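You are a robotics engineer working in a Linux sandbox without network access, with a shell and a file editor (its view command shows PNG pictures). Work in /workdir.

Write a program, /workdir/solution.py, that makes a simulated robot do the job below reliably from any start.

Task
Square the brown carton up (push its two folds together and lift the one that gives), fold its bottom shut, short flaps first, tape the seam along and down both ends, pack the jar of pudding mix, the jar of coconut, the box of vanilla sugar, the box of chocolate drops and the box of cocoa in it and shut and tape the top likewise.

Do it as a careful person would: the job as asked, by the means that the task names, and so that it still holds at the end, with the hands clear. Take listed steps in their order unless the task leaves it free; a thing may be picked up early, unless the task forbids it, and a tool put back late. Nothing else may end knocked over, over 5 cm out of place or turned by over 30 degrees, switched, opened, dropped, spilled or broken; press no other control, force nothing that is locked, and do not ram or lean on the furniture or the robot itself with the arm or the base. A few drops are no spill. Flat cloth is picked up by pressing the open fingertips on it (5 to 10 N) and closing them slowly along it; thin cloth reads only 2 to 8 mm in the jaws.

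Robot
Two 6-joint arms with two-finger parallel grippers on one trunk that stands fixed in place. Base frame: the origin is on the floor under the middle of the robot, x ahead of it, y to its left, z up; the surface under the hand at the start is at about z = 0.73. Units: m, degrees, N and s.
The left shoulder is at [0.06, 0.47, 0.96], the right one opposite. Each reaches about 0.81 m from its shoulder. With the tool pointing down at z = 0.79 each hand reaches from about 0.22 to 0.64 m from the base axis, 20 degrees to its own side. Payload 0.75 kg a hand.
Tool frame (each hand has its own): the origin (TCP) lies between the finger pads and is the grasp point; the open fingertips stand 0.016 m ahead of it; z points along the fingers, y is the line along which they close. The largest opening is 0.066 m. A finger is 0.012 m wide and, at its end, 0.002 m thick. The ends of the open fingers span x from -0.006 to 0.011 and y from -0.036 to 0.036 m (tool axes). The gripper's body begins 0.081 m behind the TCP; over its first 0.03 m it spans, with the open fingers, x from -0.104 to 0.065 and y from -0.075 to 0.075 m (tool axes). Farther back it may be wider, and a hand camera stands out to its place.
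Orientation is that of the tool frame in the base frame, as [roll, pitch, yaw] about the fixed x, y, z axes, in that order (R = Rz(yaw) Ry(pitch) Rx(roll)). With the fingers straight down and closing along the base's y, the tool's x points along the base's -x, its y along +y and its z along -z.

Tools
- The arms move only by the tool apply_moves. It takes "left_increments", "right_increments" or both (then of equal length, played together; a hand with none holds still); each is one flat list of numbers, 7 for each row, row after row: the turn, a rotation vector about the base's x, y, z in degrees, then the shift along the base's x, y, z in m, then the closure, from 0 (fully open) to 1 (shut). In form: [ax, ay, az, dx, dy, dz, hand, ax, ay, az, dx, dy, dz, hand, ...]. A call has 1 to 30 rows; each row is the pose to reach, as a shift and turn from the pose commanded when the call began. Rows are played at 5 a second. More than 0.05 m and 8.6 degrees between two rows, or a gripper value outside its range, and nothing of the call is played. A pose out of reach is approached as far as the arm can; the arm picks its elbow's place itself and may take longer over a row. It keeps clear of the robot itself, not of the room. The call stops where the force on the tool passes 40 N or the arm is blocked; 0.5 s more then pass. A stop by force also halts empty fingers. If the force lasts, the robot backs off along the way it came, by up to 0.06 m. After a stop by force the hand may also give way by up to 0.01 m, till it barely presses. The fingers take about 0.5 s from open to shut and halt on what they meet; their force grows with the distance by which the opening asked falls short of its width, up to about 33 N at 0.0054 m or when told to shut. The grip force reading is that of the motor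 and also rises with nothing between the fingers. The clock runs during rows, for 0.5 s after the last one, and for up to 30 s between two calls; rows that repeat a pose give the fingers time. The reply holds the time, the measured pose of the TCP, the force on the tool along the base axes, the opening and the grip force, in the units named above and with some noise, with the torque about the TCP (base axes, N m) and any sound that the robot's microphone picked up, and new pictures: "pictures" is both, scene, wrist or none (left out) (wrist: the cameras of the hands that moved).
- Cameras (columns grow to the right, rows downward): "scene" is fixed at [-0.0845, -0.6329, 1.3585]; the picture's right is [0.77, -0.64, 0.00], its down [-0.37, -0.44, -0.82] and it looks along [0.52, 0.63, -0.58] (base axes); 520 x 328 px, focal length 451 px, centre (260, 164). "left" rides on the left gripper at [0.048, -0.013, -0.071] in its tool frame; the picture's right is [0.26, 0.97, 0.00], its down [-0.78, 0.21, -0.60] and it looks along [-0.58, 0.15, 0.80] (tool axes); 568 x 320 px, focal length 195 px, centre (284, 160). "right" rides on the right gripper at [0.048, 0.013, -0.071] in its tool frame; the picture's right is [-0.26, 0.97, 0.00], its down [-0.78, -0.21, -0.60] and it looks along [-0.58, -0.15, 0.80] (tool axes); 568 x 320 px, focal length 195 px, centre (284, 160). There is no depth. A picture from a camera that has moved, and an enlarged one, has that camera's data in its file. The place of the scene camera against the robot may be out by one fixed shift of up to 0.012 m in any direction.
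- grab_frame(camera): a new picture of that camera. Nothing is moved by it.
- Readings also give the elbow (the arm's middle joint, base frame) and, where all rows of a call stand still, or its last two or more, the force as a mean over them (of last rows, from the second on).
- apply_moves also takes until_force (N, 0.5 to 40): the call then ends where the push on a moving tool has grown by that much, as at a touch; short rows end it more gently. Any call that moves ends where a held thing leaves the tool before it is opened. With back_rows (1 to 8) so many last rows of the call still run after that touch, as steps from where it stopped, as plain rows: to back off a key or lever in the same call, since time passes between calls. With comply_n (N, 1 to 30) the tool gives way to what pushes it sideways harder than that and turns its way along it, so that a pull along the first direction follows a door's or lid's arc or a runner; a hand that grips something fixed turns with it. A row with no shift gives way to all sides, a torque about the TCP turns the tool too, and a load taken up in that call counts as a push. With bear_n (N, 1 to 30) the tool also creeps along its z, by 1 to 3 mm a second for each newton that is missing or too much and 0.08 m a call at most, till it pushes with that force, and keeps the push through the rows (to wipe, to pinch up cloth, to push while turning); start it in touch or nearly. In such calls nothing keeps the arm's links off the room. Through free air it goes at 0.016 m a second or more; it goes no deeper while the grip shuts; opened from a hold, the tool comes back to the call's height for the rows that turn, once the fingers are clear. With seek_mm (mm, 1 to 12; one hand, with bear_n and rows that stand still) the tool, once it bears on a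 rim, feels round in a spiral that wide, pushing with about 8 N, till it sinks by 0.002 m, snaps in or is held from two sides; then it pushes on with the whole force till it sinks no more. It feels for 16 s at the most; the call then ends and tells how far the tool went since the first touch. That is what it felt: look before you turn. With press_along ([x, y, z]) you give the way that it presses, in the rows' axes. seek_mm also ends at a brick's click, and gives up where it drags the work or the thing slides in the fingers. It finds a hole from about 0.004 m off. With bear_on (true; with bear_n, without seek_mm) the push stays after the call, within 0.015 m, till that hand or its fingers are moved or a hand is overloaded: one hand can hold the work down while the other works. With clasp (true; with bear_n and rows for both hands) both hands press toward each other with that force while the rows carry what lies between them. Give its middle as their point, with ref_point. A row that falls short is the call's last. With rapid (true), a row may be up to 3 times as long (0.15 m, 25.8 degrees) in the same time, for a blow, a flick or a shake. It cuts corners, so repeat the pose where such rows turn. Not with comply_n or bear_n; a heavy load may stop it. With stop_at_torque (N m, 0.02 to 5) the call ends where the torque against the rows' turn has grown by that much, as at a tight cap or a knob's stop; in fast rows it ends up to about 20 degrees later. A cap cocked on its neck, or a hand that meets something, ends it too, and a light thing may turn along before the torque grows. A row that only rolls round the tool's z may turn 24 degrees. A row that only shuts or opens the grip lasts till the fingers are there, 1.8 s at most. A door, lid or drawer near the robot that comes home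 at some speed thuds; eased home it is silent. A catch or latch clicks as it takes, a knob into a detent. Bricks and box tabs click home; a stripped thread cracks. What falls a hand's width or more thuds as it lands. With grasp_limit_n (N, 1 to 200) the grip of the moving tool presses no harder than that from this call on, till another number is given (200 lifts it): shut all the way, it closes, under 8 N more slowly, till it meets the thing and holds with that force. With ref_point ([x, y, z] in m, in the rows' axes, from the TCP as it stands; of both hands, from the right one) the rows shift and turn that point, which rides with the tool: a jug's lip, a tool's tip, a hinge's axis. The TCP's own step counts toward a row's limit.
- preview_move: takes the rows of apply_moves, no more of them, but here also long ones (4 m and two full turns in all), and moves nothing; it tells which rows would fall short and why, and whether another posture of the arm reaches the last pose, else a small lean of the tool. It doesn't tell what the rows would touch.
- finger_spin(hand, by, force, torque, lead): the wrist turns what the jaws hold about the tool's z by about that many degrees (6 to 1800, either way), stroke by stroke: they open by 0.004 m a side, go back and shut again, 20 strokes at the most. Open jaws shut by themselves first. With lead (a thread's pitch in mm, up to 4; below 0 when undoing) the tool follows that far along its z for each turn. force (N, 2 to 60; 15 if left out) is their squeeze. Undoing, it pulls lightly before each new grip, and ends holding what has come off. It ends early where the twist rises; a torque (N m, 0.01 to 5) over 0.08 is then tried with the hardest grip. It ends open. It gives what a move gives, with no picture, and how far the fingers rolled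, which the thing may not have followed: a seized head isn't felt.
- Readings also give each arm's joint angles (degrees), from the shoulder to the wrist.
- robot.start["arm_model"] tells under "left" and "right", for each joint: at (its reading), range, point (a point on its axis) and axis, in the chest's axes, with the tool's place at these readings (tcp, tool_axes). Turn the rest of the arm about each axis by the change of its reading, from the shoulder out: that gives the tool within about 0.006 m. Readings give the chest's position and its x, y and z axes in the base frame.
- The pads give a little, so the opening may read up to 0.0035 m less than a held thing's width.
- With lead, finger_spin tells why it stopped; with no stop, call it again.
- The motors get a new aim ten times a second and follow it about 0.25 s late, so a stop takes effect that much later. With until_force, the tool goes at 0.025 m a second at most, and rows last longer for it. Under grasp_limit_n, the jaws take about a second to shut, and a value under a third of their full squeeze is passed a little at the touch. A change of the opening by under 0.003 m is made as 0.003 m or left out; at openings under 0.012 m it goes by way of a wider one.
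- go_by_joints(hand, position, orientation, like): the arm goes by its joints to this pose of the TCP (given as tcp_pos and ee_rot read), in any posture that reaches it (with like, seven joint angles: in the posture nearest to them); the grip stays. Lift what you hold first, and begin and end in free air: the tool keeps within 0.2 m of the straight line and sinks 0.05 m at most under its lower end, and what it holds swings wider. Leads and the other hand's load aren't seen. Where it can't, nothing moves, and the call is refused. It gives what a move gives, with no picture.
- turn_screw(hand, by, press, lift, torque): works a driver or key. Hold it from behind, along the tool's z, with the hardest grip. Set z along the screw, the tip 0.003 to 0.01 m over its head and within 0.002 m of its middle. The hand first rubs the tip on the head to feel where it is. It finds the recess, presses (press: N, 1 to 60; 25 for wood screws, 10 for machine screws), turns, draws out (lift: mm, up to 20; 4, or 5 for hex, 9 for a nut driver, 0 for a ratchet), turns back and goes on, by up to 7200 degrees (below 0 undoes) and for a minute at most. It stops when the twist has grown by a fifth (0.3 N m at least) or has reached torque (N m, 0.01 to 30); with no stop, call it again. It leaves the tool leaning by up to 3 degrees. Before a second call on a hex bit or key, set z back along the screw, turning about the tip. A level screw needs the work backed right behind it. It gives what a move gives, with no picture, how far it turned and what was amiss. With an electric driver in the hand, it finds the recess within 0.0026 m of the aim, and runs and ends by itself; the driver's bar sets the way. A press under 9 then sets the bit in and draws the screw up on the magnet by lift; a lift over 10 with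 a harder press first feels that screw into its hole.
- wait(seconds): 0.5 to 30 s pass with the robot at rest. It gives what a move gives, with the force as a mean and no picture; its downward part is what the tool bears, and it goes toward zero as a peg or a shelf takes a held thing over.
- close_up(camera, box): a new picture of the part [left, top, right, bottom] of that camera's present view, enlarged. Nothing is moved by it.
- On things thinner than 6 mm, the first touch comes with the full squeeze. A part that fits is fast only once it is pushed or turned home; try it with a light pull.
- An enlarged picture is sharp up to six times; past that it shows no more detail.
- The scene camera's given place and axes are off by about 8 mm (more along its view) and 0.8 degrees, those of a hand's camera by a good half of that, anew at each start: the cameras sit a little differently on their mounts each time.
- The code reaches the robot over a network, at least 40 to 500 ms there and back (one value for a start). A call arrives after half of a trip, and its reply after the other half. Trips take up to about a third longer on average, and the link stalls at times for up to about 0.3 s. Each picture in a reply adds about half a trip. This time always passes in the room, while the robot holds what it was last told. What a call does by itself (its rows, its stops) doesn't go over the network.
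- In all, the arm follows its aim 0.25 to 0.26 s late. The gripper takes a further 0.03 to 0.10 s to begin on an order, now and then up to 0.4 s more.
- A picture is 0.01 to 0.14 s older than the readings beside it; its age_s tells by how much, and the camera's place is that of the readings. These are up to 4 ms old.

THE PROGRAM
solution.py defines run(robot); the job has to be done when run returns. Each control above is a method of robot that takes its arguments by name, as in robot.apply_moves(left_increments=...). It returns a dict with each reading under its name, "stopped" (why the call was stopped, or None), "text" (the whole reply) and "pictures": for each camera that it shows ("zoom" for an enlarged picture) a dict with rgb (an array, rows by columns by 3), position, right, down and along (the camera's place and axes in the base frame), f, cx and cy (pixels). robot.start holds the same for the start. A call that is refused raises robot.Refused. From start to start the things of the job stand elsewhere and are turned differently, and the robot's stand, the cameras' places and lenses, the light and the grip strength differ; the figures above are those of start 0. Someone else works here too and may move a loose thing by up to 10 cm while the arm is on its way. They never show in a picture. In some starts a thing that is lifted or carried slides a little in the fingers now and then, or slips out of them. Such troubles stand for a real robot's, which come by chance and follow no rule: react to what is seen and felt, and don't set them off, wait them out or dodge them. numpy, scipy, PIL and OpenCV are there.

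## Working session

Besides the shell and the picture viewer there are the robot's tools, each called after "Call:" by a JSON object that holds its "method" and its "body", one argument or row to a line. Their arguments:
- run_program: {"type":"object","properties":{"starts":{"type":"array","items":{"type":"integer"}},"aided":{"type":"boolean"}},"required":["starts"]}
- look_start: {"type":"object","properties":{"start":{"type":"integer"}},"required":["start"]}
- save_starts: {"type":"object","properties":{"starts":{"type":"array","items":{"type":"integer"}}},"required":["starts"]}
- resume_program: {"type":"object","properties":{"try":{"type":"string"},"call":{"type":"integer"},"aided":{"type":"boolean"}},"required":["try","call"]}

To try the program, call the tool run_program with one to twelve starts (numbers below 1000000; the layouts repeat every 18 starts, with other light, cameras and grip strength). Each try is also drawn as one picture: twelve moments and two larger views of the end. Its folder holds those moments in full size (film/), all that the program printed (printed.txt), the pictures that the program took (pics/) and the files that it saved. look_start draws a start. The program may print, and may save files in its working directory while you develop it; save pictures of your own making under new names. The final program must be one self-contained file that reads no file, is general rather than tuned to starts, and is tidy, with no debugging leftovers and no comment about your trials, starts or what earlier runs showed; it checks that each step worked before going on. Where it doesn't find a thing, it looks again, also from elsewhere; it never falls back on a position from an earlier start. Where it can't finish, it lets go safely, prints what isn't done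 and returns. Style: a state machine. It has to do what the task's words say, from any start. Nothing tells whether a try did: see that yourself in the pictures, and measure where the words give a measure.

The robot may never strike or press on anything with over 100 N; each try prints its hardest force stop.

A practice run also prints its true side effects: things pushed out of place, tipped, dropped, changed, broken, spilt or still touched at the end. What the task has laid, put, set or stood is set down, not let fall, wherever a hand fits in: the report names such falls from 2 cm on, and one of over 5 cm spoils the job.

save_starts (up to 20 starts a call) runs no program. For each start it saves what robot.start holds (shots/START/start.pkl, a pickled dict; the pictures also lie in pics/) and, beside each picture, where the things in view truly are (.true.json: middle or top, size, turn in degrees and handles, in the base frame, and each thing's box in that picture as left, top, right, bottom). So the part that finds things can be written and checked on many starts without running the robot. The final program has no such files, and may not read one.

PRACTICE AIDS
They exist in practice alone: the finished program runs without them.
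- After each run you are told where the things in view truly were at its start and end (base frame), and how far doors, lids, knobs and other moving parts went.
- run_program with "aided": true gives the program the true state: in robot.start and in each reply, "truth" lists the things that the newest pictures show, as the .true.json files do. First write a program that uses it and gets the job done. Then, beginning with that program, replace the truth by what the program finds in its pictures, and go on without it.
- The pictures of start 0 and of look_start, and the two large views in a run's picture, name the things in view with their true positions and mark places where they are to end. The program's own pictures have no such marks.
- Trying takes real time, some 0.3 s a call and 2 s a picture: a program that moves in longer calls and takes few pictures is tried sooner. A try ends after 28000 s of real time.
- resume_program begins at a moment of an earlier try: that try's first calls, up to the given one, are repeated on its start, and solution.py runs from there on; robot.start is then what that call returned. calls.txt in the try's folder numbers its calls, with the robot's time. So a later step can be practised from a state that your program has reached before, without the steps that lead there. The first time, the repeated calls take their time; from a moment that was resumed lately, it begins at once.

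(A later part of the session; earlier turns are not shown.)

```bash
cd /workdir && cat src/a_geom.py src/b_rig.py
```

```text
"""Squares up a flat carton, shuts and tapes its bottom, packs it, and shuts and tapes its top.

Lengths are in metres and angles in degrees. The job is a state machine (class Job): each state
looks, acts, checks what it did and names the next state.
"""
import itertools
from dataclasses import dataclass, field
from functools import cache, cached_property
from typing import NamedTuple

import cv2
import numpy as np
from scipy.ndimage import map_coordinates
from scipy.spatial.transform import Rotation

LEFT, RIGHT = HANDS = ('left', 'right')
OTHER = {LEFT: RIGHT, RIGHT: LEFT}
X, Y, Z = np.eye(3)
DOWN = np.diag([-1., 1, -1])
TABLE = 0.73


class Trouble(Exception):
    """A step did not go as planned."""


# ---------------------------------------------------------------- geometry

def sin(angle):
    return np.sin(np.radians(angle))


def cos(angle):
    return np.cos(np.radians(angle))


def wrap(angle, period=360):
    return (angle + period / 2) % period - period / 2


def norm(vector):
    return np.sqrt(np.dot(vector, vector))


def unit(vector):
    return np.asarray(vector, float) / norm(vector)


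def heading(vector):
    return np.degrees(np.arctan2(vector[1], vector[0]))


def about(axis, angle):
    matrix, i, j = np.eye(3), (axis + 1) % 3, (axis + 2) % 3
    matrix[i, i] = matrix[j, j] = cos(angle)
    matrix[j, i] = sin(angle)
    matrix[i, j] = -matrix[j, i]
    return matrix


def Rx(angle):
    return about(0, angle)


def Ry(angle):
    return about(1, angle)


def Rz(angle):
    return about(2, angle)


def turn(vector):
    return cv2.Rodrigues(np.radians(np.asarray(vector, float)))[0]


def turn_of(matrix):
    return np.degrees(Rotation.from_matrix(matrix).as_rotvec())


def frame(pointing, closing):
    """Tool axes from the way the fingers point and, roughly, the line along which they close."""
    z = unit(pointing)
    y = unit(closing - z * (closing @ z))
    return np.column_stack([np.cross(y, z), y, z])


def tool(azimuth, dip, roll=0):
    """Tool axes pointing along an azimuth, `dip` below level; unrolled, the camera is underneath."""
    return Rz(azimuth) @ Ry(dip - 90) @ DOWN @ Rz(roll)


def on_table(x, y):
    return np.array([x, y, TABLE])


CUBE = np.array(list(itertools.product((0., 1.), repeat=3)))


def slab(origin, a, b, c):
    return origin + CUBE @ np.array([a, b, c])


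def block(low, high):
    return slab(np.array(low), *np.diag(np.subtract(high, low)))


def drum(x, y, radius, low, high):
    return np.array([[x + radius * cos(a), y + radius * sin(a), z]
                     for a in range(0, 360, 20) for z in (low, high)])


class Box(NamedTuple):
    """An obstacle."""
    centre: np.ndarray
    axes: np.ndarray
    half: np.ndarray


def standing_box(x, y, yaw, half_length, half_width, height):
    return Box(on_table(x, y) + Z * height / 2, Rz(yaw), np.array([half_length, half_width, height / 2]))


def box_gap(balls, boxes):
    """Least distance between balls (rows of x, y, z, radius) and boxes."""
    centre, axes, half = (np.array(part) for part in zip(*boxes))
    out = np.abs((balls[None, :, :3] - centre[:, None]) @ axes) - half[:, None]
    return (np.linalg.norm(np.maximum(out, 0), axis=2) + np.minimum(out.max(2), 0) - balls[:, 3]).min()


def ball_gap(a, b):
    return (np.linalg.norm(a[:, None, :3] - b[None, :, :3], axis=2) - a[:, None, 3] - b[None, :, 3]).min()


def moved(balls, p, R):
    return np.c_[p + balls[:, :3] @ R.T, balls[:, 3]]


# ---------------------------------------------------------------- the arms' kinematics and shape

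SHOULDER = {LEFT: np.array([0.06, 0.47, 0.96]), RIGHT: np.array([0.06, -0.47, 0.96])}
MIRROR = {LEFT: -1, RIGHT: 1}
UPPER_ARM, CRANK, FOREARM, HAND = 0.305941, 11.3099, 0.3, 0.1997
RANGE = np.array([[-175, 175], [-104, 70], [22, 178], [-175, 175], [-105, 126], [-175, 175]], float)
FLANGE = np.array([[0., 0, 1], [0, 1, 0], [-1, 0, 0]])
OPEN = 0.066
FINGERTIP = np.array([0.0025, 0, 0.016])
FINGER_TAPER = 0.455


class Links(NamedTuple):
    p: np.ndarray
    R: np.ndarray
    elbow: np.ndarray
    wrist: np.ndarray
    axes: np.ndarray


def links(hand, q):
    side = MIRROR[hand]
    base = Rz(side * q[0])
    elbow = SHOULDER[hand] + base @ Ry(q[1] + CRANK)[:, 2] * UPPER_ARM
    forearm = base @ Ry(q[1] + q[2] - 90)
    wrist = elbow + forearm[:, 0] * FOREARM
    rolled = forearm @ Rx(side * q[3])
    last = rolled @ Ry(q[4]) @ Rx(side * q[5])
    axes = np.array([side * Z, base[:, 1], base[:, 1], side * forearm[:, 0], rolled[:, 1], side * last[:, 0]])
    return Links(wrist + last[:, 0] * HAND, last @ FLANGE, elbow, wrist, axes)


def jacobian(hand, arm):
    """Shift (m) and turn (rad) of the tool for each radian of each joint."""
    levers = arm.p - np.array([SHOULDER[hand]] * 2 + [arm.elbow] + [arm.wrist] * 3)
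    return np.vstack([np.cross(arm.axes, levers).T, arm.axes.T])


def joints_for(hand, p, R, near=None):
    """Joint angles for a tool pose, nearest to `near` if that is given; None if out of reach."""
    side, wrist = MIRROR[hand], p - R[:, 2] * HAND - SHOULDER[hand]
    span = norm(wrist)
    if not 0.1 < span < UPPER_ARM + FOREARM - 1e-4:
        return None
    at_shoulder = np.degrees(np.arccos((UPPER_ARM ** 2 + span ** 2 - FOREARM ** 2) / (2 * UPPER_ARM * span)))
    at_elbow = np.degrees(np.arccos((UPPER_ARM ** 2 + FOREARM ** 2 - span ** 2) / (2 * UPPER_ARM * FOREARM)))
    q2, q3 = heading([wrist[2], norm(wrist[:2])]) - at_shoulder - CRANK, 180 - at_elbow + CRANK
    rest = (Rz(heading(wrist)) @ Ry(q2 + q3 - 90)).T @ R @ FLANGE.T
    q4, q6 = heading([-rest[2, 0], rest[1, 0]]), heading([rest[0, 2], rest[0, 1]])
    q5 = np.degrees(np.arccos(np.clip(rest[0, 0], -1, 1)))
    q = np.array([side * heading(wrist), q2, q3, side * q4, q5, side * q6])
    if near is None:
        return q
    both = [q, q * [1, 1, 1, 1, -1, 1] + [0, 0, 0, 180, 0, 180]]
    for each in both:
        each[3::2] = near[3::2] + wrap(each[3::2] - near[3::2])
    return min(both, key=lambda each: np.abs(each - near).sum())


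def follow(hand, p, R, last):
    """Joint angles for the next pose of a path; the forearm's roll is damped at a straight wrist."""
    q = joints_for(hand, p, R, last)
    if q is None or (abs(q[3] - last[3]) < 12 and abs(q[4]) > 3):
        return q
    q, damping = last.copy(), np.diag([0, 0, 0, 0.12, 0, 0])
    for _ in range(6):
        arm = links(hand, q)
        slopes = jacobian(hand, arm) * np.repeat([np.radians(1000), 1], 3)[:, None]
        wanted = np.r_[(p - arm.p) * 1000, turn_of(R @ arm.R.T), damping @ (last - q)]
        q = q + np.linalg.lstsq(np.vstack([slopes, damping]), wanted, rcond=None)[0]
    return q


def margin(q):
    """Degrees left to the nearest end of a joint's useful range."""
    return -99. if q is None else min((q - RANGE[:, 0]).min(), (RANGE[:, 1] - q).min())


def easy(q):
    """Whether a posture is a plain one, in front of the robot."""
    return margin(q) > 8 and -20 < q[0] < 100 and q[1] > -30 and q[2] < 150 and abs(q[3]) < 100 and q[4] > 15


@cache
def hand_balls(width_mm):
    """The gripper as balls in its tool frame."""
    balls = []
    for z in np.arange(0.012, -0.08, -0.008):
        thick = min(0.002 + (0.016 - z) * 0.4, 0.036)
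        balls += [[0.003, side * (width_mm / 1000 + thick) / 2, z, max(thick / 2, 0.005)] for side in (-1, 1)]
    balls += [[x, y, -0.096, 0.017] for x in (-0.012, 0.012) for y in np.linspace(-0.06, 0.06, 7)]
    balls += [[x, y, z, 0.02] for y in (-0.008, 0.008)
              for x, z in ((-0.05, -0.115), (-0.068, -0.105), (-0.087, -0.105), (-0.08, -0.125))]
    balls += [[x, y, z, 0.018] for y in (-0.013, 0.013) for x, z in ((0.05, -0.078), (0.04, -0.098))]
    return np.array(balls + [[0, 0, z, 0.04] for z in (-0.13, -0.16, -0.2)])


def arm_balls(hand, q, width):
    arm, along = links(hand, q), np.linspace(0, 1, 8)[1:, None]
    bones = np.vstack([arm.wrist + (arm.elbow - arm.wrist) * along,
                       arm.elbow + (SHOULDER[hand] - arm.elbow) * along[:-2]])
    return np.vstack([moved(hand_balls(round(width * 1000)), arm.p, arm.R), np.c_[bones, np.full(12, 0.04)]])


class Goal(NamedTuple):
    """Where a hand is to go; what is None stays as it is. `push` is the force it is to exert."""
    p: np.ndarray = None
    R: np.ndarray = None
    width: float = None
    push: np.ndarray = None


def tips(point, R, width=0., push=None):
    """The goal that puts the middle between the fingertips at a point."""
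    return Goal(point - R @ FINGERTIP, R, width, push)


def finger(point, R, width=OPEN, push=None):
    """The goal that puts the tip of the finger on the tool's -y side at a point."""
    return tips(point + R[:, 1] * width / 2, R, width, push)


def shifted(goal, shift):
    return goal._replace(p=goal.p + shift)
# ---------------------------------------------------------------- moving the arms

# How far each joint trails its aim: by friction, by more friction and by sag for each metre of the
# leverage that the arm's weight has on it, and by giving way to each N m of a push.
FRICTION, MORE_FRICTION = np.array([0.22, 0.42, 0.42, 0.2, 0.28, 0.25]), np.array([0, 0.62, 0.16, 1, 0, 0])
SAG, GIVE = np.array([0, 1.2, 0.5, 2.5, 1.3, 0]), np.array([0.25, 0.2, 0.2, 0.75, 0.5, 5.5])
FURNITURE = [Box(np.array([0.5, 0, TABLE - 0.25]), np.eye(3), np.array([1, 2, 0.245])),
             Box(np.array([0, 0, 0.6]), np.eye(3), np.array([0.183, 1, 0.24]))]


class Arm:
    """One arm's plan in true joint angles, and the aim that brings its soft joints there."""

    def __init__(self, hand, reading):
        self.hand = hand
        self.zero = np.zeros(6)       # true joint angles less the read ones
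        self.width = OPEN
        self.load = np.zeros((0, 4))  # what it carries, as balls in the tool frame
        self.lever = np.zeros(3)      # where it pushes, in the tool frame
        self.adopt(reading)

    def read_joints(self, reading):
        return np.delete(reading[self.hand + '_joint angles'], 2)

    def read_pose(self, reading):
        return (np.array(reading[self.hand + '_tcp_pos']),
                Rotation.from_euler('xyz', reading[self.hand + '_ee_rot'], degrees=True).as_matrix())

    def adopt(self, reading):
        """Plan on from where the arm stands."""
        self.sent = self.read_pose(reading)
        self.q = self.read_joints(reading) + self.zero
        self.p, self.R = links(self.hand, self.q)[:2]
        self.way, self.bias, self.push = np.zeros(6), np.zeros(6), np.zeros(3)

    def rezero(self, zero):
        self.q, self.zero = self.q + zero - self.zero, zero
        self.p, self.R = links(self.hand, self.q)[:2]

    def row(self, q):
        """The pose to command, and the closure, for the arm to come to q and exert its push."""
        self.way = np.clip(self.way + (q - self.q) / 0.15, -1, 1)
        self.q, arm = q, links(self.hand, q)
        slopes = jacobian(self.hand, arm)
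        torque = np.r_[self.push, np.cross(arm.R @ self.lever, self.push)] @ slopes
        leverage = -slopes[2]
        leverage[1:3] += np.cross([arm.elbow + arm.wrist - 2 * SHOULDER[self.hand], arm.wrist - arm.elbow], -Z) @ arm.axes[1]
        trail = self.way * (FRICTION + MORE_FRICTION * np.abs(leverage)) - SAG * leverage + GIVE * torque
        aim = links(self.hand, q - self.zero + trail + self.bias)
        return aim.p, aim.R, float(np.clip(1 - self.width / OPEN, 0, 1))

    def balls(self, q, width=None):
        body = arm_balls(self.hand, q, self.width if width is None else width)
        return np.vstack([body, moved(self.load, *links(self.hand, q)[:2])]) if len(self.load) else body


class Rig:
    """Both arms, and what they have to keep clear of."""

    def __init__(self, robot):
        self.robot = robot
        self.reading = dict(robot.start)
        self.arm = {hand: Arm(hand, robot.start) for hand in HANDS}
        self.obstacles = {}
        self.heard = ''

    def call(self, control, **arguments):
        try:
            reply = getattr(self.robot, control)(**arguments)
        except self.robot.Refused as refusal:
            raise Trouble(f'{control} was refused: {refusal}')
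        self.reading.update(reply)
        self.heard += ' '.join(line for line in reply['text'].split('\n') if line.startswith('heard'))
        return reply

    def wait(self, seconds):
        self.call('wait', seconds=seconds)

    def joints(self, hand):
        return self.arm[hand].read_joints(self.reading) + self.arm[hand].zero

    def pose(self, hand):
        """Where the tool truly is."""
        arm = self.arm[hand]
        p, R = arm.read_pose(self.reading)
        read, true = links(hand, arm.read_joints(self.reading)), links(hand, self.joints(hand))
        return true.p + p - read.p, true.R @ read.R.T @ R

    def tip(self, hand):
        p, R = self.pose(hand)
        return p + R @ FINGERTIP

    def opening(self, hand):
        return self.reading[hand + '_opening']

    def send(self, rows, **options):
        """Plays rows (hand -> list of pose and closure), cutting up those that are too long."""
        short, at = {hand: [] for hand in rows}, {hand: self.arm[hand].sent for hand in rows}
        for row in zip(*rows.values()):
            steps = {hand: (p - at[hand][0], turn_of(R @ at[hand][1].T), closure)
                     for hand, (p, R, closure) in zip(rows, row)}
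            count = int(max(max(norm(shift) / 0.048, norm(spin) / 8.3) for shift, spin, _ in steps.values())) + 1
            for hand, (shift, spin, closure) in steps.items():
                short[hand] += [(at[hand][0] + shift * k / count, turn(spin * k / count) @ at[hand][1], closure)
                                for k in range(1, count + 1)]
                at[hand] = short[hand][-1][:2]
        for first in range(0, max(map(len, short.values())), 30):
            increments = {}
            for hand, path in short.items():
                arm, part = self.arm[hand], path[first:first + 30]
                increments[hand + '_increments'] = [float(value) for p, R, closure in part for value in
                                                    (*turn_of(R @ arm.sent[1].T), *(p - arm.sent[0]), closure)]
                arm.sent = part[-1][:2]
            reply = self.call('apply_moves', **increments, pictures='none', **options)
            if reply['stopped'] or 'as far as the arm can' in reply['text']:
                for hand in rows:
                    self.arm[hand].adopt(reply)
                raise Trouble(reply['stopped'] or 'a pose was out of reach')

    def go(self, *keys, step=0.025, spin=5, rows=1, settle=0, **options):
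        """Straight lines through keys (hand -> Goal), at `step` and `spin` a row at most."""
        path = {hand: [] for hand in HANDS if any(hand in key for key in keys)}
        before = {hand: dict(vars(self.arm[hand])) for hand in path}
        for key in keys:
            legs, count = {}, rows
            for hand in path:
                arm = self.arm[hand]
                goal = key.get(hand, Goal(push=arm.push))
                p, R = arm.p if goal.p is None else goal.p, arm.R if goal.R is None else goal.R
                push = np.zeros(3) if goal.push is None else goal.push
                legs[hand] = arm.p, p - arm.p, arm.R, turn_of(R @ arm.R.T), arm.push, push - arm.push
                arm.p, arm.R, arm.width = p, R, arm.width if goal.width is None else goal.width
                count = max(count, int(np.ceil(max(norm(legs[hand][1]) / step, norm(legs[hand][3]) / spin))))
            for part, (hand, leg) in itertools.product(np.arange(1, count + 1) / count, legs.items()):
                arm, (p, shift, R, roll, push, more) = self.arm[hand], leg
                q = follow(hand, p + shift * part, turn(roll * part) @ R, arm.q)
                if margin(q) < min(0, margin(arm.q) - 0.01):
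                    for each in path:
                        vars(self.arm[each]).update(before[each])
                    raise Trouble(f'the {hand} arm cannot follow its path')
                arm.push = push + more * part
                path[hand].append(arm.row(q))
        self.send(path, **options)
        for _ in range(settle):
            self.settle(*path)

    def settle(self, *hands):
        """Takes up what the joints have fallen short by; for hands that touch nothing."""
        hands = [hand for hand in hands if norm(self.pose(hand)[0] - self.arm[hand].p) > 0.0012]
        for hand in hands:
            arm = self.arm[hand]
            short = np.clip(arm.q - self.joints(hand), -2, 2)
            arm.bias = arm.bias + short * 0.6
            arm.way = np.clip(arm.way + np.where(np.abs(short) > 0.15, np.sign(short), 0), -1, 1)
        if hands:
            self.send({hand: [self.arm[hand].row(self.arm[hand].q)] for hand in hands})

    def by(self, hand, shift, width=None):
        return {hand: Goal(self.arm[hand].p + shift, width=width)}

    def grip(self, hand, width, **options):
        self.go({hand: Goal(width=width, push=self.arm[hand].push)}, rows=3, **options)
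        return self.opening(hand)

    def anchor(self, hand):
        """At the start and after a stop the motors' aim is not the measured pose; this ties the two."""
        arm = self.arm[hand]
        q = arm.q - arm.zero
        aim = links(hand, q)
        self.call('go_by_joints', hand=hand, position=aim.p.tolist(), like=np.insert(q, 2, 0).tolist(),
                  orientation=Rotation.from_matrix(aim.R).as_euler('xyz', degrees=True).tolist())
        arm.adopt(self.reading)
        arm.sent = aim.p, aim.R

    def room(self, hand, q, other=None, width=None, ignore=()):
        """How near the arm at q comes to an obstacle or to the balls of the other arm."""
        balls = self.arm[hand].balls(q, width)
        gap = box_gap(balls, FURNITURE + [box for name, box in self.obstacles.items() if name not in ignore])
        return gap if other is None else min(gap, ball_gap(balls[::2], other[::2]) - 0.01)

    def route(self, hand, goal, other):
        """A free way in joint space to the joint angles `goal`, with two bends at most."""
        start, dice = self.arm[hand].q, np.random.default_rng(0)
        ends = [(links(hand, q).p, self.room(hand, q, other) - 0.003) for q in (start, goal)]

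        def free(a, b):
            count = int(np.abs((b - a) / [4, 4, 4, 8, 8, 10]).max()) + 1
            for part in (dice.permutation(count) + 0.5) / count:
                q = a + (b - a) * part
                at = links(hand, q).p
                if self.room(hand, q, other) < min(0.03, *(gap + 0.2 * norm(at - p) for p, gap in ends)):
                    return False
            return True

        ways = [[start, goal]]
        for i in range(500):
            bend = dice.normal(size=6) * [15, 15, 20, 20, 20, 20] * (0.3 + i / 300) - [0, 12, 0, 0, 0, 0]
            parts = [dice.uniform(0.1, 0.9)] if i % 2 else [0.1, 0.9]
            via = [start + (goal - start) * part + bend for part in parts]
            if all(margin(q) > 5 and q[4] > 10 for q in via):
                ways.append([start, *via, goal])
        for way in sorted(ways, key=lambda way: np.abs(np.diff(way, axis=0) * [2, 2, 2, 1, 1, 1]).max(1).sum()):
            if all(free(a, b) for a, b in zip(way, way[1:])):
                return self.paced(hand, way)
        raise Trouble(f'the {hand} arm finds no free way')

    def paced(self, hand, way):
        """The joint angles of each row along a way."""
        path, pace = [], 0.7 if len(self.arm[hand].load) else 1
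        for a, b in zip(way, way[1:]):
            poses = [links(hand, a + (b - a) * part) for part in np.linspace(0, 1, 6)]
            most = max(max(norm(m.p - n.p) / 0.04, norm(turn_of(m.R @ n.R.T)) / 7.8) for m, n in zip(poses, poses[1:]))
            count = int(max(5 * most, np.abs(b - a).max() / 13) / pace) + 1
            path += [a + (b - a) * k / count for k in range(1, count + 1)]
        return path

    def travel(self, goals, settle=0):
        """Takes hands (hand -> Goal) through free air, both at once where that is safe."""
        ends = {hand: joints_for(hand, goal.p, goal.R) for hand, goal in goals.items()}
        for hand, goal in goals.items():
            if margin(ends[hand]) < 0:
                raise Trouble(f'the {hand} arm cannot reach its goal')
            arm = self.arm[hand]
            arm.width, arm.bias, arm.push = arm.width if goal.width is None else goal.width, np.zeros(6), np.zeros(3)
        at = {hand: self.arm[hand].balls(self.arm[hand].q) for hand in HANDS}
        order = sorted(goals, key=lambda hand: -ball_gap(self.arm[hand].balls(ends[hand]), at[OTHER[hand]]))
        paths = {}
        for hand in order:
            paths[hand] = self.route(hand, ends[hand], at[OTHER[hand]])
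            at[hand] = self.arm[hand].balls(ends[hand])
        if len(order) == 2:
            first, second = order
            for lag in range(0, len(paths[first]) + 4, 4):
                late = [self.arm[second].q] * lag + paths[second]
                pairs = zip(paths[first][1::2], (late + late[-1:] * len(paths[first]))[1::2])
                if all(ball_gap(self.arm[first].balls(a)[::2], self.arm[second].balls(b)[::2]) > 0.05 for a, b in pairs):
                    break
            paths[second] = late
        count = max(map(len, paths.values()))
        rows = {hand: [self.arm[hand].row(q) for q in (path + path[-1:] * count)[:count]] for hand, path in paths.items()}
        for hand in goals:
            self.arm[hand].p, self.arm[hand].R = links(hand, ends[hand])[:2]
        self.send(rows)
        for hand in goals:
            if np.abs(self.joints(hand) - ends[hand]).max() > 8:
                self.arm[hand].adopt(self.reading)
                raise Trouble(f'the {hand} arm ended in another posture')
        for _ in range(settle):
            self.settle(*goals)

    def rate(self, hand, goals, ignore=(), other=None):
        """The least room (m) along a path of goals, and its least margin (degrees) to a joint's end or a straight wrist."""
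        q, room, spare = None, np.inf, np.inf
        for goal in goals:
            last, q = q, joints_for(hand, goal.p, goal.R, q)
            if margin(q) < 0 or (last is not None and np.abs(q - last)[3] > 70):
                return -1., -99.
            room, spare = min(room, self.room(hand, q, other, goal.width, ignore)), min(spare, margin(q), abs(q[4]))
        return room, spare
```

```bash
cd /workdir && cat src/c_vis.py
```

```text
# ---------------------------------------------------------------- seeing

LENS = {LEFT: np.array([0.048, -0.013, -0.071]), RIGHT: np.array([0.048, 0.013, -0.071])}
LENS_AXES = {LEFT: np.array([[.2567, .9665, 0], [-.7748, .206, -.5977], [-.5778, .153, .8017]]),
             RIGHT: np.array([[-.2567, .9665, 0], [-.7748, -.206, -.5977], [-.5778, -.153, .8017]])}
WRIST_FOCAL, WRIST_PICTURE = 195., (568, 320)
# How far joint zeros, a camera's place and its turn may be out.
HAND_SPREAD = np.array([1, 0.5, 0.5, 2.5, 2, 2] + [0.004] * 3 + [0.45] * 3)
SCENE_SPREAD = np.array([0.012] * 3 + [0.8] * 3)
# The outlines of the fingers, shut and open, in the left hand's picture.
FINGER_OUTLINES = [([(290, 113), (190, 140), (110, 115), (20, 230), (20, 330), (290, 330)],
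                    [(234, 95), (130, 92), (0, 85), (-50, 230), (-50, 330), (145, 330)]),
                   ([(284, 113), (385, 175), (440, 175), (540, 230), (540, 330), (284, 330)],
                    [(335, 128), (480, 185), (540, 200), (620, 230), (620, 330), (350, 330)])]
STAND_EDGE = np.array([[0.135, y, 0.8, 0.03] for y in np.arange(-0.7, 0.7, 0.04)])
# The range of hue, and the least strength, of each colour.
COLOURS = {'brown': (30, 70, 0.26), 'yellow': (66, 105, 0.26), 'red': (-35, 27, 0.2), 'green': (105, 200, 0.12),
           'warm': (-30, 75, 0.26)}
CELL = 0.004


def soft(value, low, high, width):
    return np.clip(np.minimum(value - low, high - value) / width + 0.5, 0, 1)


def sample(image, at):
    return map_coordinates(image, [at[..., 1], at[..., 0]], order=1, mode='nearest')


def finger_mask(hand, opening):
    mask = np.zeros(WRIST_PICTURE[::-1], np.uint8)
    for shut, wide in FINGER_OUTLINES:
        outline = np.array(shut) + np.subtract(wide, shut) * opening / OPEN
        if hand == RIGHT:
            outline[:, 0] = WRIST_PICTURE[0] - outline[:, 0]
        cv2.fillPoly(mask, [outline.astype(np.int32)], 1)
    return cv2.dilate(mask, np.ones((7, 7), np.uint8))


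def lens_pose(hand, q, errors):
    """Place and axes of a hand's camera, from the read joint angles and the hand's errors."""
    arm = links(hand, q + errors[:6])
    return arm.p + arm.R @ (LENS[hand] + errors[6:9]), LENS_AXES[hand] @ (arm.R @ turn(errors[9:])).T


def project(points, pose, focal=WRIST_FOCAL, centre=np.divide(WRIST_PICTURE, 2)):
    local = (points - pose[0]) @ pose[1].T
    return local[..., :2] / np.maximum(local[..., 2:], 1e-3) * focal + centre - 0.5, local[..., 2]


def gaze(hand, target, azimuth, dip, distance, roll=0):
    """The goal from which a hand's camera sees the target just over its open fingertips."""
    ray = tool(azimuth, dip, roll)
    R = ray @ Ry(22)
    return Goal(target - ray[:, 2] * distance - R @ LENS[hand], R, OPEN)


class View:
    """A picture, with the robot's own parts masked out."""
    weight, spacing, inset = 1, 6, 0.5

    def __init__(self, camera, picture, rig, errors):
        self.camera, self.rgb = camera, picture['rgb']
        self.focal, self.centre = picture['f'], np.array([picture['cx'], picture['cy']])
        self.given = np.array(picture['position']), np.array([picture[k] for k in ('right', 'down', 'along')])
        self.blind = np.zeros(self.rgb.shape[:2], np.uint8)
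        self.scores = {}
        balls = [STAND_EDGE] + [rig.arm[hand].balls(rig.joints(hand)) for hand in HANDS if hand != camera]
        if camera in HANDS:
            self.q, self.opening = rig.arm[camera].read_joints(rig.reading), rig.opening(camera)
            self.blind = finger_mask(camera, self.opening)
            balls.append(moved(rig.arm[camera].load, *rig.pose(camera)))
        self.pose = self.corrected(errors)
        balls = np.vstack(balls)
        for at, depth, radius in zip(*self.project(balls[:, :3]), balls[:, 3]):
            if depth > 0.03 and np.abs(at).max() < 2000:
                cv2.circle(self.blind, at.astype(int).tolist(), int(1.3 * radius * self.focal / depth) + 3, 1, -1)

    def corrected(self, errors):
        p, axes = self.given
        if self.camera not in HANDS:
            return p + errors[:3], turn(errors[3:]) @ axes
        read, true = lens_pose(self.camera, self.q, np.zeros(12)), lens_pose(self.camera, self.q, errors)
        return true[0] + p - read[0], axes @ np.linalg.solve(read[1], true[1])

    def project(self, points, pose=None):
        return project(points, pose or self.pose, self.focal, self.centre)

    @cached_property
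    def colours(self):
        """Hue, strength of colour and brightness of each pixel, freed of the light's cast."""
        light = cv2.GaussianBlur(self.rgb.astype(np.float32), (0, 0), 0.7) + 4
        ratios, bright = -np.diff(np.log(light), axis=2), light.max(2)
        grey = (np.abs(ratios).max(2) < 0.2) & (bright > 70) & (bright < 245) & (self.blind == 0)
        if grey.sum() > 500:
            ratios -= np.median(ratios[grey], axis=0)
        hue = wrap(np.degrees(np.arctan2(ratios[..., 1], ratios[..., 0])) - 80) + 80
        return hue, np.hypot(ratios[..., 0], ratios[..., 1]), bright

    def score(self, colour):
        """How much each pixel is of that colour, from 0 to 1."""
        if colour not in self.scores:
            hue, strength, bright = self.colours
            if colour == 'bare':
                rough = cv2.morphologyEx(np.log(bright), cv2.MORPH_GRADIENT, np.ones((3, 3), np.uint8))
                plain = np.maximum(soft(strength, -1, 0.25, 0.1), soft(hue, 35, 72, 6) * soft(strength, 0, 0.9, 0.1))
                self.scores[colour] = plain * soft(rough, -1, 0.3, 0.1) * (bright > 45)
            else:
                low, high, least = COLOURS[colour]
                score = soft(hue, low, high, 10) * soft(strength, least, 9, least / 2)
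                gaps = np.ones((1, 1) if colour in ('brown', 'warm') else (5, 5), np.uint8)
                self.scores[colour] = cv2.morphologyEx(score, cv2.MORPH_CLOSE, gaps)
        return self.scores[colour]


class FingerView(View):
    """A hand's open fingertips, dark against the mean of many pictures, seen in its tool frame."""
    weight, spacing, inset = 3, 3, 0

    def __init__(self, views):
        self.camera, self.focal, self.centre = views[0].camera, views[0].focal, views[0].centre
        grey = np.mean([view.rgb.mean(2) for view in views], axis=0)
        dark, light = np.percentile(grey[100:200, 150:420], 20), np.median(grey[90:170, 250:320])
        self.dark = np.clip((light - grey) / (light - dark) * 1.6 - 0.4, 0, 1)
        self.blind = np.ones_like(views[0].blind)
        self.blind[70:200, 150:420] = 0
        inner = np.mean([view.opening for view in views]) / 2 + 0.0005
        sections = (0.016, 0.005, 0.0003), (-0.024, 0.0129, 0.0185)
        self.parts = [np.array([[0.0031 + x, side * (inner + y), z] for z, half, thick in sections
                                for x in (-half, half) for y in (0, thick)]) for side in (-1, 1)]

    def corrected(self, errors):
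        return LENS[self.camera] + errors[6:9], LENS_AXES[self.camera] @ turn(errors[9:]).T

    def score(self, colour):
        return self.dark


class Edges(NamedTuple):
    """Points of a model's outline, each between two of its corners, and where a picture shows them."""
    first: np.ndarray
    second: np.ndarray
    share: np.ndarray
    outward: np.ndarray
    found: np.ndarray
    sought: int

    def misses(self, view, pose, corners):
        points = corners[self.first] * (1 - self.share) + corners[self.second] * self.share
        return ((view.project(points, pose)[0] - self.found) * self.outward).sum(1)


def find_edges(view, pose, parts, colour, reach):
    """Seeks the outline of convex parts in a picture, up to `reach` pixels to either side."""
    size, corners = np.array(view.blind.shape[::-1]), np.vstack(parts)
    pixels, depth = view.project(corners, pose)
    covered, rows, begin = np.zeros_like(view.blind), [np.zeros((0, 5))], 0
    for part in parts:
        own = np.arange(begin, begin + len(part))
        begin += len(part)
        if depth[own].min() < 0.02:
            continue
        hull = own[cv2.convexHull(pixels[own].astype(np.float32), returnPoints=False).ravel()]
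        cv2.fillConvexPoly(covered, np.round(pixels[hull] * 16).astype(np.int32), 1, shift=4)
        for a, b in zip(hull, np.roll(hull, -1)):
            side = pixels[b] - pixels[a]
            count = int(min(norm(side), 600) / view.spacing + 0.8)
            if count:
                outward = unit([side[1], -side[0]])
                outward *= np.sign(outward @ (pixels[a] - pixels[own].mean(0)))
                rows.append(np.c_[np.tile([a, b, *outward], (count, 1)), (np.arange(count) + 0.5) / count])
    rows = np.vstack(rows)
    a, b, outward, share = rows[:, 0].astype(int), rows[:, 1].astype(int), rows[:, 2:4], rows[:, 4:]
    at = view.project(corners[a] * (1 - share) + corners[b] * share, pose)[0]
    keep = (((at > 2) & (at < size - 3)).all(1) & (sample(view.blind, at) == 0)
            & (sample(covered, at + outward * 2) == 0) & (sample(covered, at + outward * 5) == 0))
    a, b, outward, share, at = a[keep], b[keep], outward[keep], share[keep], at[keep]
    offsets = np.arange(-reach - 4, reach + 4.1)
    lines = at[:, None] + outward[:, None] * offsets[:, None]
    sums = np.cumsum(sample(view.score(colour), lines), axis=1)
    drop = (sums[:, 3:-5] - sums[:, :-8] - sums[:, 7:-1] + sums[:, 4:-4]) / 3
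    hidden = (sample(view.blind, lines) > 0) | ((lines < 1) | (lines > size - 2)).any(2)
    drop[hidden[:, 4:-4] | hidden[:, 1:-7] | hidden[:, 7:-1]] = 0
    best = np.argmax(drop * (1 - 0.3 * (offsets[4:-4] / reach) ** 2), axis=1)
    keep, offset = drop[np.arange(len(best)), best] > 0.4, offsets[4:-4][best]
    lines = at[:, None] + outward[:, None] * (offset[:, None] + np.arange(-2.5, 2.6))[..., None]
    slope = np.maximum(-np.diff(sample(view.score(colour), lines), axis=1), 0) + 1e-6
    found = at + outward * (offset + slope @ np.arange(-2, 2.1) / slope.sum(1) + view.inset)[:, None]
    return Edges(a[keep], b[keep], share[keep], outward[keep], found[keep], len(at))


class Fit(NamedTuple):
    x: np.ndarray
    quality: float     # the share of the visible outline that the pictures bear out
    doubt: np.ndarray  # the standard error of each number


def fit(views, model, x, spread, colour, reaches):
    """Fits the numbers x, known to within `spread`; model(x) gives parts and camera pose for each view."""
    x, spread = np.array(x, float), np.array(spread, float)
    guess, quality, normal = x.copy(), 0., np.eye(len(x))
    for reach in reaches:
        edges = [find_edges(view, pose, parts, colour, reach) for view, (parts, pose) in zip(views, model(x))]

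        def misses(x):
            return np.concatenate([edge.misses(view, pose, np.vstack(parts))
                                   for view, edge, (parts, pose) in zip(views, edges, model(x))])

        miss = misses(x)
        if len(miss) < 8:
            return Fit(x, 0., spread)
        slopes = np.array([(misses(x + nudge) - miss) * 100 for nudge in np.diag(spread) / 100]).T
        trust = np.concatenate([np.full(len(edge.first), view.weight) for view, edge in zip(views, edges)])
        change, scale = np.zeros(len(x)), max(0.8, reach / 6)
        for _ in range(6):
            weights = trust / (scale ** 2 + (miss + slopes @ change) ** 2) / 9
            normal = slopes.T @ (slopes * weights[:, None]) + np.eye(len(x))
            change = np.linalg.solve(normal, -slopes.T @ (weights * miss) - (x - guess) / spread)
        x = x + change * spread
        quality = (np.abs(miss + slopes @ change) < 1.8).sum() / sum(edge.sought for edge in edges)
    return Fit(x, quality, np.sqrt(np.diag(np.linalg.inv(normal))) * spread)


def placed(parts, x, y, yaw):
    return [on_table(x, y) + part @ Rz(yaw).T for part in parts]


def fit_shape(views, shape, x, spread, colour, reaches):
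    """Fits x, y, yaw and whatever else shape() takes."""
    def model(x):
        parts = placed(shape(*x[3:]), *x[:3])
        return [(parts, view.pose) for view in views]
    return fit(views, model, x, spread, colour, reaches)


class Chart:
    """How much of a colour the views show, on average, in each cell of a level plane."""

    def __init__(self, views, colour, height, area):
        self.corner = np.array([area[0], area[2]])
        self.xy = np.stack(np.meshgrid(np.arange(*area[:2], CELL), np.arange(*area[2:], CELL)), axis=2)
        points = np.dstack([self.xy, np.full(self.xy.shape[:2], TABLE + height)])
        total, self.seen = 0, 0
        for view in views:
            pixels, depth = view.project(points)
            pixels = np.clip(pixels, -9, 2000).astype(np.float32)
            weight = cv2.remap(1 - view.blind, pixels, None, cv2.INTER_NEAREST) * (depth > 0.03) / (np.abs(depth) + 0.2)
            total = total + weight * cv2.remap(view.score(colour).astype(np.float32), pixels, None, cv2.INTER_LINEAR)
            self.seen = self.seen + weight
        self.share = (total / np.maximum(self.seen, 1e-6)).astype(np.float32)

    def matches(self, parts, yaws, count=1):
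        """The places (x, y, yaw, contrast) where the parts' footprint stands out best from its rim."""
        half = int(np.linalg.norm(np.vstack(parts)[:, :2], axis=1).max() / CELL) + 5
        contrast = []
        for yaw in yaws:
            inside = np.zeros((len(parts), 2 * half + 1, 2 * half + 1), np.uint8)
            for mask, part in zip(inside, placed(parts, 0, 0, yaw)):
                outline = cv2.convexHull(np.round((part[:, :2] / CELL + half) * 16).astype(np.int32))
                cv2.fillConvexPoly(mask, outline, 1, shift=4)
            rim = cv2.dilate(inside.max(0), np.ones((7, 7), np.uint8)) - inside.max(0)
            kernel = np.mean([mask / mask.sum() for mask in inside], axis=0) - 0.6 * rim / rim.sum()
            contrast.append(cv2.filter2D(self.share, -1, kernel, borderType=cv2.BORDER_CONSTANT))
        best, which, places = np.max(contrast, axis=0), np.argmax(contrast, axis=0), []
        for _ in range(count):
            cell = np.unravel_index(best.argmax(), best.shape)
            places.append(np.array([*self.xy[cell], yaws[which[cell]], best[cell]]))
            best[np.linalg.norm(self.xy - self.xy[cell], axis=2) < 0.04] = -1
        return places

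    def around(self, x, y, radius):
        return self.share[np.linalg.norm(self.xy - [x, y], axis=2) < radius]


class Sight:
    """The cameras, and the errors of their mounts and of the arms' joint zeros."""

    def __init__(self, rig):
        self.rig = rig
        self.errors = {LEFT: np.zeros(12), RIGHT: np.zeros(12), 'scene': np.zeros(6)}

    def look(self, *cameras):
        return [View(camera, self.rig.call('grab_frame', camera=camera)['pictures'][camera], self.rig,
                     self.errors[camera]) for camera in cameras]

    def telling_goals(self, hand, outline, count):
        """Goals whose pictures of an outline on the table together tell most about a hand's errors."""
        dice, mask, middle, options = np.random.default_rng(1), finger_mask(hand, OPEN), outline.mean(0), []
        spread = np.r_[HAND_SPREAD, 0.01, 0.01, 1]

        def picture(q, x):
            points = middle + (outline - middle) @ Rz(x[14]).T + [x[12], x[13], 0]
            return project(points, lens_pose(hand, q, x[:12]))[0]

        for _ in range(3000):
            goal = gaze(hand, middle + np.r_[dice.uniform(-0.07, 0.07, 2), 0],
                        heading(middle - SHOULDER[hand]) + dice.uniform(-60, 60), dice.uniform(25, 80),
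                        dice.uniform(0.2, 0.42), dice.uniform(-110, 110))
            q = joints_for(hand, goal.p, goal.R)
            if not easy(q) or self.rig.room(hand, q) < 0.03:
                continue
            pixels = picture(q, np.zeros(15))
            seen = ((pixels > 4) & (pixels < np.subtract(WRIST_PICTURE, 4))).all(1) & (sample(mask, pixels) == 0)
            if seen.mean() > 0.55:
                slopes = np.array([(picture(q, nudge) - pixels)[seen].ravel() * 50 for nudge in np.diag(spread) / 100])
                options.append((slopes @ slopes.T, q, goal))
            if len(options) == 120:
                break
        known, chosen = np.eye(15), []
        for _ in range(min(count, len(options))):
            chosen.append(options.pop(np.argmax([np.linalg.slogdet(known + gain)[1] for gain, _, _ in options])))
            known += chosen[-1][0]
        start = self.rig.arm[hand].q
        tour = min(itertools.permutations(chosen), key=lambda tour: np.abs(
            np.diff([start] + [q for _, q, _ in tour], axis=0)).max(1, initial=0).sum())
        return [goal for _, _, goal in tour]

    def calibrate(self, views, parts, place):
        """Finds the errors together with the place (x, y, yaw) of a known brown shape."""
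        fingers = [FingerView([view for view in views if view.camera == hand]) for hand in HANDS]

        def errors(x):
            return {LEFT: x[3:15], RIGHT: x[15:27], 'scene': x[27:]}

        def model(x):
            shape = placed(parts, *x[:3])
            return [(getattr(view, 'parts', shape), view.corrected(errors(x)[view.camera])) for view in views + fingers]

        found = fit(views + fingers, model, np.r_[place[:3], np.zeros(30)],
                    np.r_[0.04, 0.04, 6, HAND_SPREAD, HAND_SPREAD, SCENE_SPREAD], 'brown', [30, 20, 14, 9, 6, 4, 3])
        if found.quality < 0.6:
            raise Trouble('the pictures of the carton do not agree')
        self.errors = errors(found.x)
        for hand in HANDS:
            self.rig.arm[hand].rezero(self.errors[hand][:6])
        for view in views:
            view.pose = view.corrected(self.errors[view.camera])
        return found.x[:3]


# ---------------------------------------------------------------- the things

CARD, FLAP, LENGTH, WIDTH = 0.0035, 0.075, 0.22, 0.15
LEAFLET_LEAN = 32


def lying_carton(opened=2.):
    """The carton on its front wall, opened by an angle: x runs along its folds, y to the left."""
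    rising, facing = Z * sin(opened) - Y * cos(opened), Y * sin(opened) + Z * cos(opened)
    corner = Z * CARD - Y * LENGTH / 2 - X * 0.1255
    walls = [(corner, Y * LENGTH, -Z, 0), (corner + rising * WIDTH, Y * LENGTH, Z, 0),
             (corner + Y * LENGTH, rising * WIDTH, facing, CARD), (corner, rising * WIDTH, -facing, CARD)]
    return [slab(origin + X * inset, X * (0.251 - 2 * inset), across, outward * CARD)
            for origin, across, outward, inset in walls]


@dataclass
class Thing:
    """Something on the table, found by the colour of the parts that mark it."""
    name: str
    colour: str
    size: tuple
    marks: list
    level: float
    yaws: range
    waist: float = None       # its width where it is held
    balls: np.ndarray = None  # its shape, to keep clear when it is carried
    place: np.ndarray = None

    def __post_init__(self):
        length, width, height = self.size
        if self.balls is None:
            self.waist = width
            self.balls = np.array([[x * (length / 2 - 0.018), y * (width / 2 - 0.018), z, 0.02]
                                   for x in (-1, 1) for y in (-1, 1) for z in (0.02, height - 0.02)])

    @property
    def turns(self):
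        """Whether its yaw matters."""
        return len(self.yaws) > 1

    def box(self):
        return standing_box(*self.place, self.size[0] / 2, self.size[1] / 2, self.size[2])

    def fit(self, views, place):
        """The best fit near a place; if it is poor, other yaws are tried."""
        best = None
        for more in (0, 90, 30, -30, 60, -60) if self.yaws[-1] > 90 else (0, 10, -10) if self.turns else (0,):
            found = fit_shape(views, lambda: self.marks, np.add(place, [0, 0, more]), [0.01, 0.01, 12], self.colour,
                              [14, 9, 6, 4, 3])
            best = found if best is None or found.quality > best.quality else best
            if best.quality > 0.85:
                break
        return best

    def candidates(self, views, area, count=1):
        """Fitted places, the likeliest first."""
        fits, level = [], [mark for mark in self.marks if mark[:, 2].min() < self.level]
        for *place, contrast in Chart(views, self.colour, self.level, area).matches(level, self.yaws, count):
            if contrast > 0.15 or not fits:
                found = self.fit(views, place)
                fits.append(found._replace(quality=found.quality * min(1, contrast / 0.4)))
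        return sorted(fits, key=lambda found: -found.quality)


def jar(name):
    return Thing(name, 'yellow', (0.054, 0.054, 0.066), [drum(0, 0, 0.0259, 0.057, 0.066)], 0.062, range(1))


def packet(name, colour, length, width, height):
    shape = block([-length / 2, -width / 2, 0], [length / 2, width / 2, height])
    return Thing(name, colour, (length, width, height), [shape], height * 0.8, range(0, 180, 10))


def goods():
    """In the order of packing: the low row, then the tall one."""
    return [packet('box of chocolate drops', 'red', 0.08, 0.045, 0.038),
            packet('box of vanilla sugar', 'yellow', 0.07, 0.04, 0.036),
            jar('first jar'), packet('box of cocoa', 'green', 0.052, 0.045, 0.062), jar('second jar')]


def tape_gun():
    """Lying on its side; x runs from the handle to the head."""
    handle = block([-0.1535, -0.0286, 0.015], [-0.025, -0.0066, 0.043])
    balls = ([[x, -0.0176, 0.029, 0.016] for x in np.linspace(-0.14, -0.03, 6)]
             + [[0.033 + 0.03 * cos(a), 0.01 + 0.03 * sin(a), 0.029, 0.028] for a in range(0, 360, 45)]
             + [[x, y, z, 0.014] for x, y in ((0.141, -0.05), (0.125, -0.03), (0.1, -0.025)) for z in (0.015, 0.043)])
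    return Thing('tape gun', 'warm', (0.31, 0.13, 0.055), [handle, drum(0.033, 0.01, 0.053, 0.005, 0.053)],
                 0.04, range(-180, 180, 6), 0.022, np.array(balls))


def leaflet():
    """Leaning back from its foot, and marked by its three darkest pictures."""
    pictures = ([(0.194, 0.235), (0.111, 0.201), (0.111, 0.145), (0.194, 0.183)],
                [(-0.004, 0.085), (-0.039, 0.106), (-0.094, 0.085), (-0.091, 0.053), (-0.059, 0.033), (-0.006, 0.057)],
                [(-0.105, 0.097), (-0.195, 0.097), (-0.195, 0.035), (-0.105, 0.035)])
    marks = [np.array([[0, y, z] for y, z in outline]) @ Ry(LEAFLET_LEAN).T for outline in pictures]
    return Thing('leaflet', 'brown', (0.19, 0.42, 0.265), marks, 0.057, range(-40, 41, 5))


def around(place, radius):
    return place[0] - radius, place[0] + radius, place[1] - radius, place[1] + radius


def standing_carton(wall_top, shear=0., short_a=0., short_b=0., long_a=0., long_b=0.):
    """The carton on one end, x along its seam; flaps 'a' are at +x and +y, 'b' opposite."""
    along, across = X * (LENGTH / 2 + CARD), (Y + X * np.radians(shear)) * (WIDTH / 2 + CARD)
    parts = [slab(-along - across, 2 * along, 2 * across, Z * wall_top)]
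    for out, half, hinge, height, angle in ((X, across, along, -CARD, short_a), (-X, across, -along, -CARD, short_b),
                                            (Y, along, across, 0, long_a), (-Y, along, -across, 0, long_b)):
        half = half - unit(half) * (CARD + 0.002)
        parts.append(slab(hinge - out * CARD - half + Z * (wall_top + height), 2 * half,
                          (Z * cos(angle) - out * sin(angle)) * FLAP, (out * cos(angle) + Z * sin(angle)) * CARD))
    return parts


class Carton:
    """What is known of the carton: how it rests, and the numbers of its shape and place."""
    HINGE = {'bottom up': 0.176, 'upright': 0.103}

    def __init__(self, rest, numbers):
        self.rest, self.numbers = rest, np.array(numbers, float)

    @property
    def origin(self):
        return on_table(*self.numbers[:2])

    @property
    def yaw(self):
        return self.numbers[2]

    @property
    def axes(self):
        return Rz(self.yaw)

    @property
    def hinge(self):
        """The height of the upper long flaps' creases."""
        return self.HINGE[self.rest]

    def at(self, x, y, z):
        return self.origin + self.axes @ [x, y, z]

    def flap_axes(self, out, angle):
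        """For the upper flap on the side `out`, folded by an angle: the way to its edge, and its outer normal."""
        out = self.axes @ out
        return Z * cos(angle) - out * sin(angle), out * cos(angle) + Z * sin(angle)

    def on_flap(self, out, angle, reach, over=0.):
        """The point of that flap `reach` from the middle of its crease, and `over` its middle plane."""
        crease = self.at(out[0] * (LENGTH + CARD) / 2, out[1] * (WIDTH + CARD) / 2, self.hinge - abs(out[0]) * CARD)
        return crease + np.dot([reach, over], self.flap_axes(out, angle))

    def shape(self, *numbers):
        return lying_carton(*numbers) if self.rest == 'lying' else standing_carton(self.hinge, *numbers)

    def corners(self):
        return np.vstack(self.shape(*self.numbers[3:]))

    def box(self):
        low, high = self.corners().min(0), self.corners().max(0)
        return Box(self.at(*(low + high) / 2), self.axes, (high - low) / 2)

    def measure(self, views, spread):
        """Fits the numbers to pictures, searching more widely if the carton is not where it was."""
        spread = np.r_[0.015, 0.015, 5, spread]
        found = fit_shape(views, self.shape, self.numbers, spread, 'brown', [20, 12, 7, 4, 3])
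        if found.quality < 0.7:
            level = min(self.box().half[2], 0.08)
            places = Chart(views, 'brown', level, around(self.numbers, 0.36)).matches(
                [self.corners()], self.yaw + np.arange(-60, 61, 6), 3)
            for *place, _ in places:
                again = fit_shape(views, self.shape, np.r_[place, self.numbers[3:]], spread * 2, 'brown',
                                  [30, 20, 12, 7, 4, 3])
                found = max(found, again, key=lambda each: each.quality)
        good = found.quality > 0.55 and max(found.doubt[:2]) < 0.003
        if good:
            self.numbers = found.x
        return good
```

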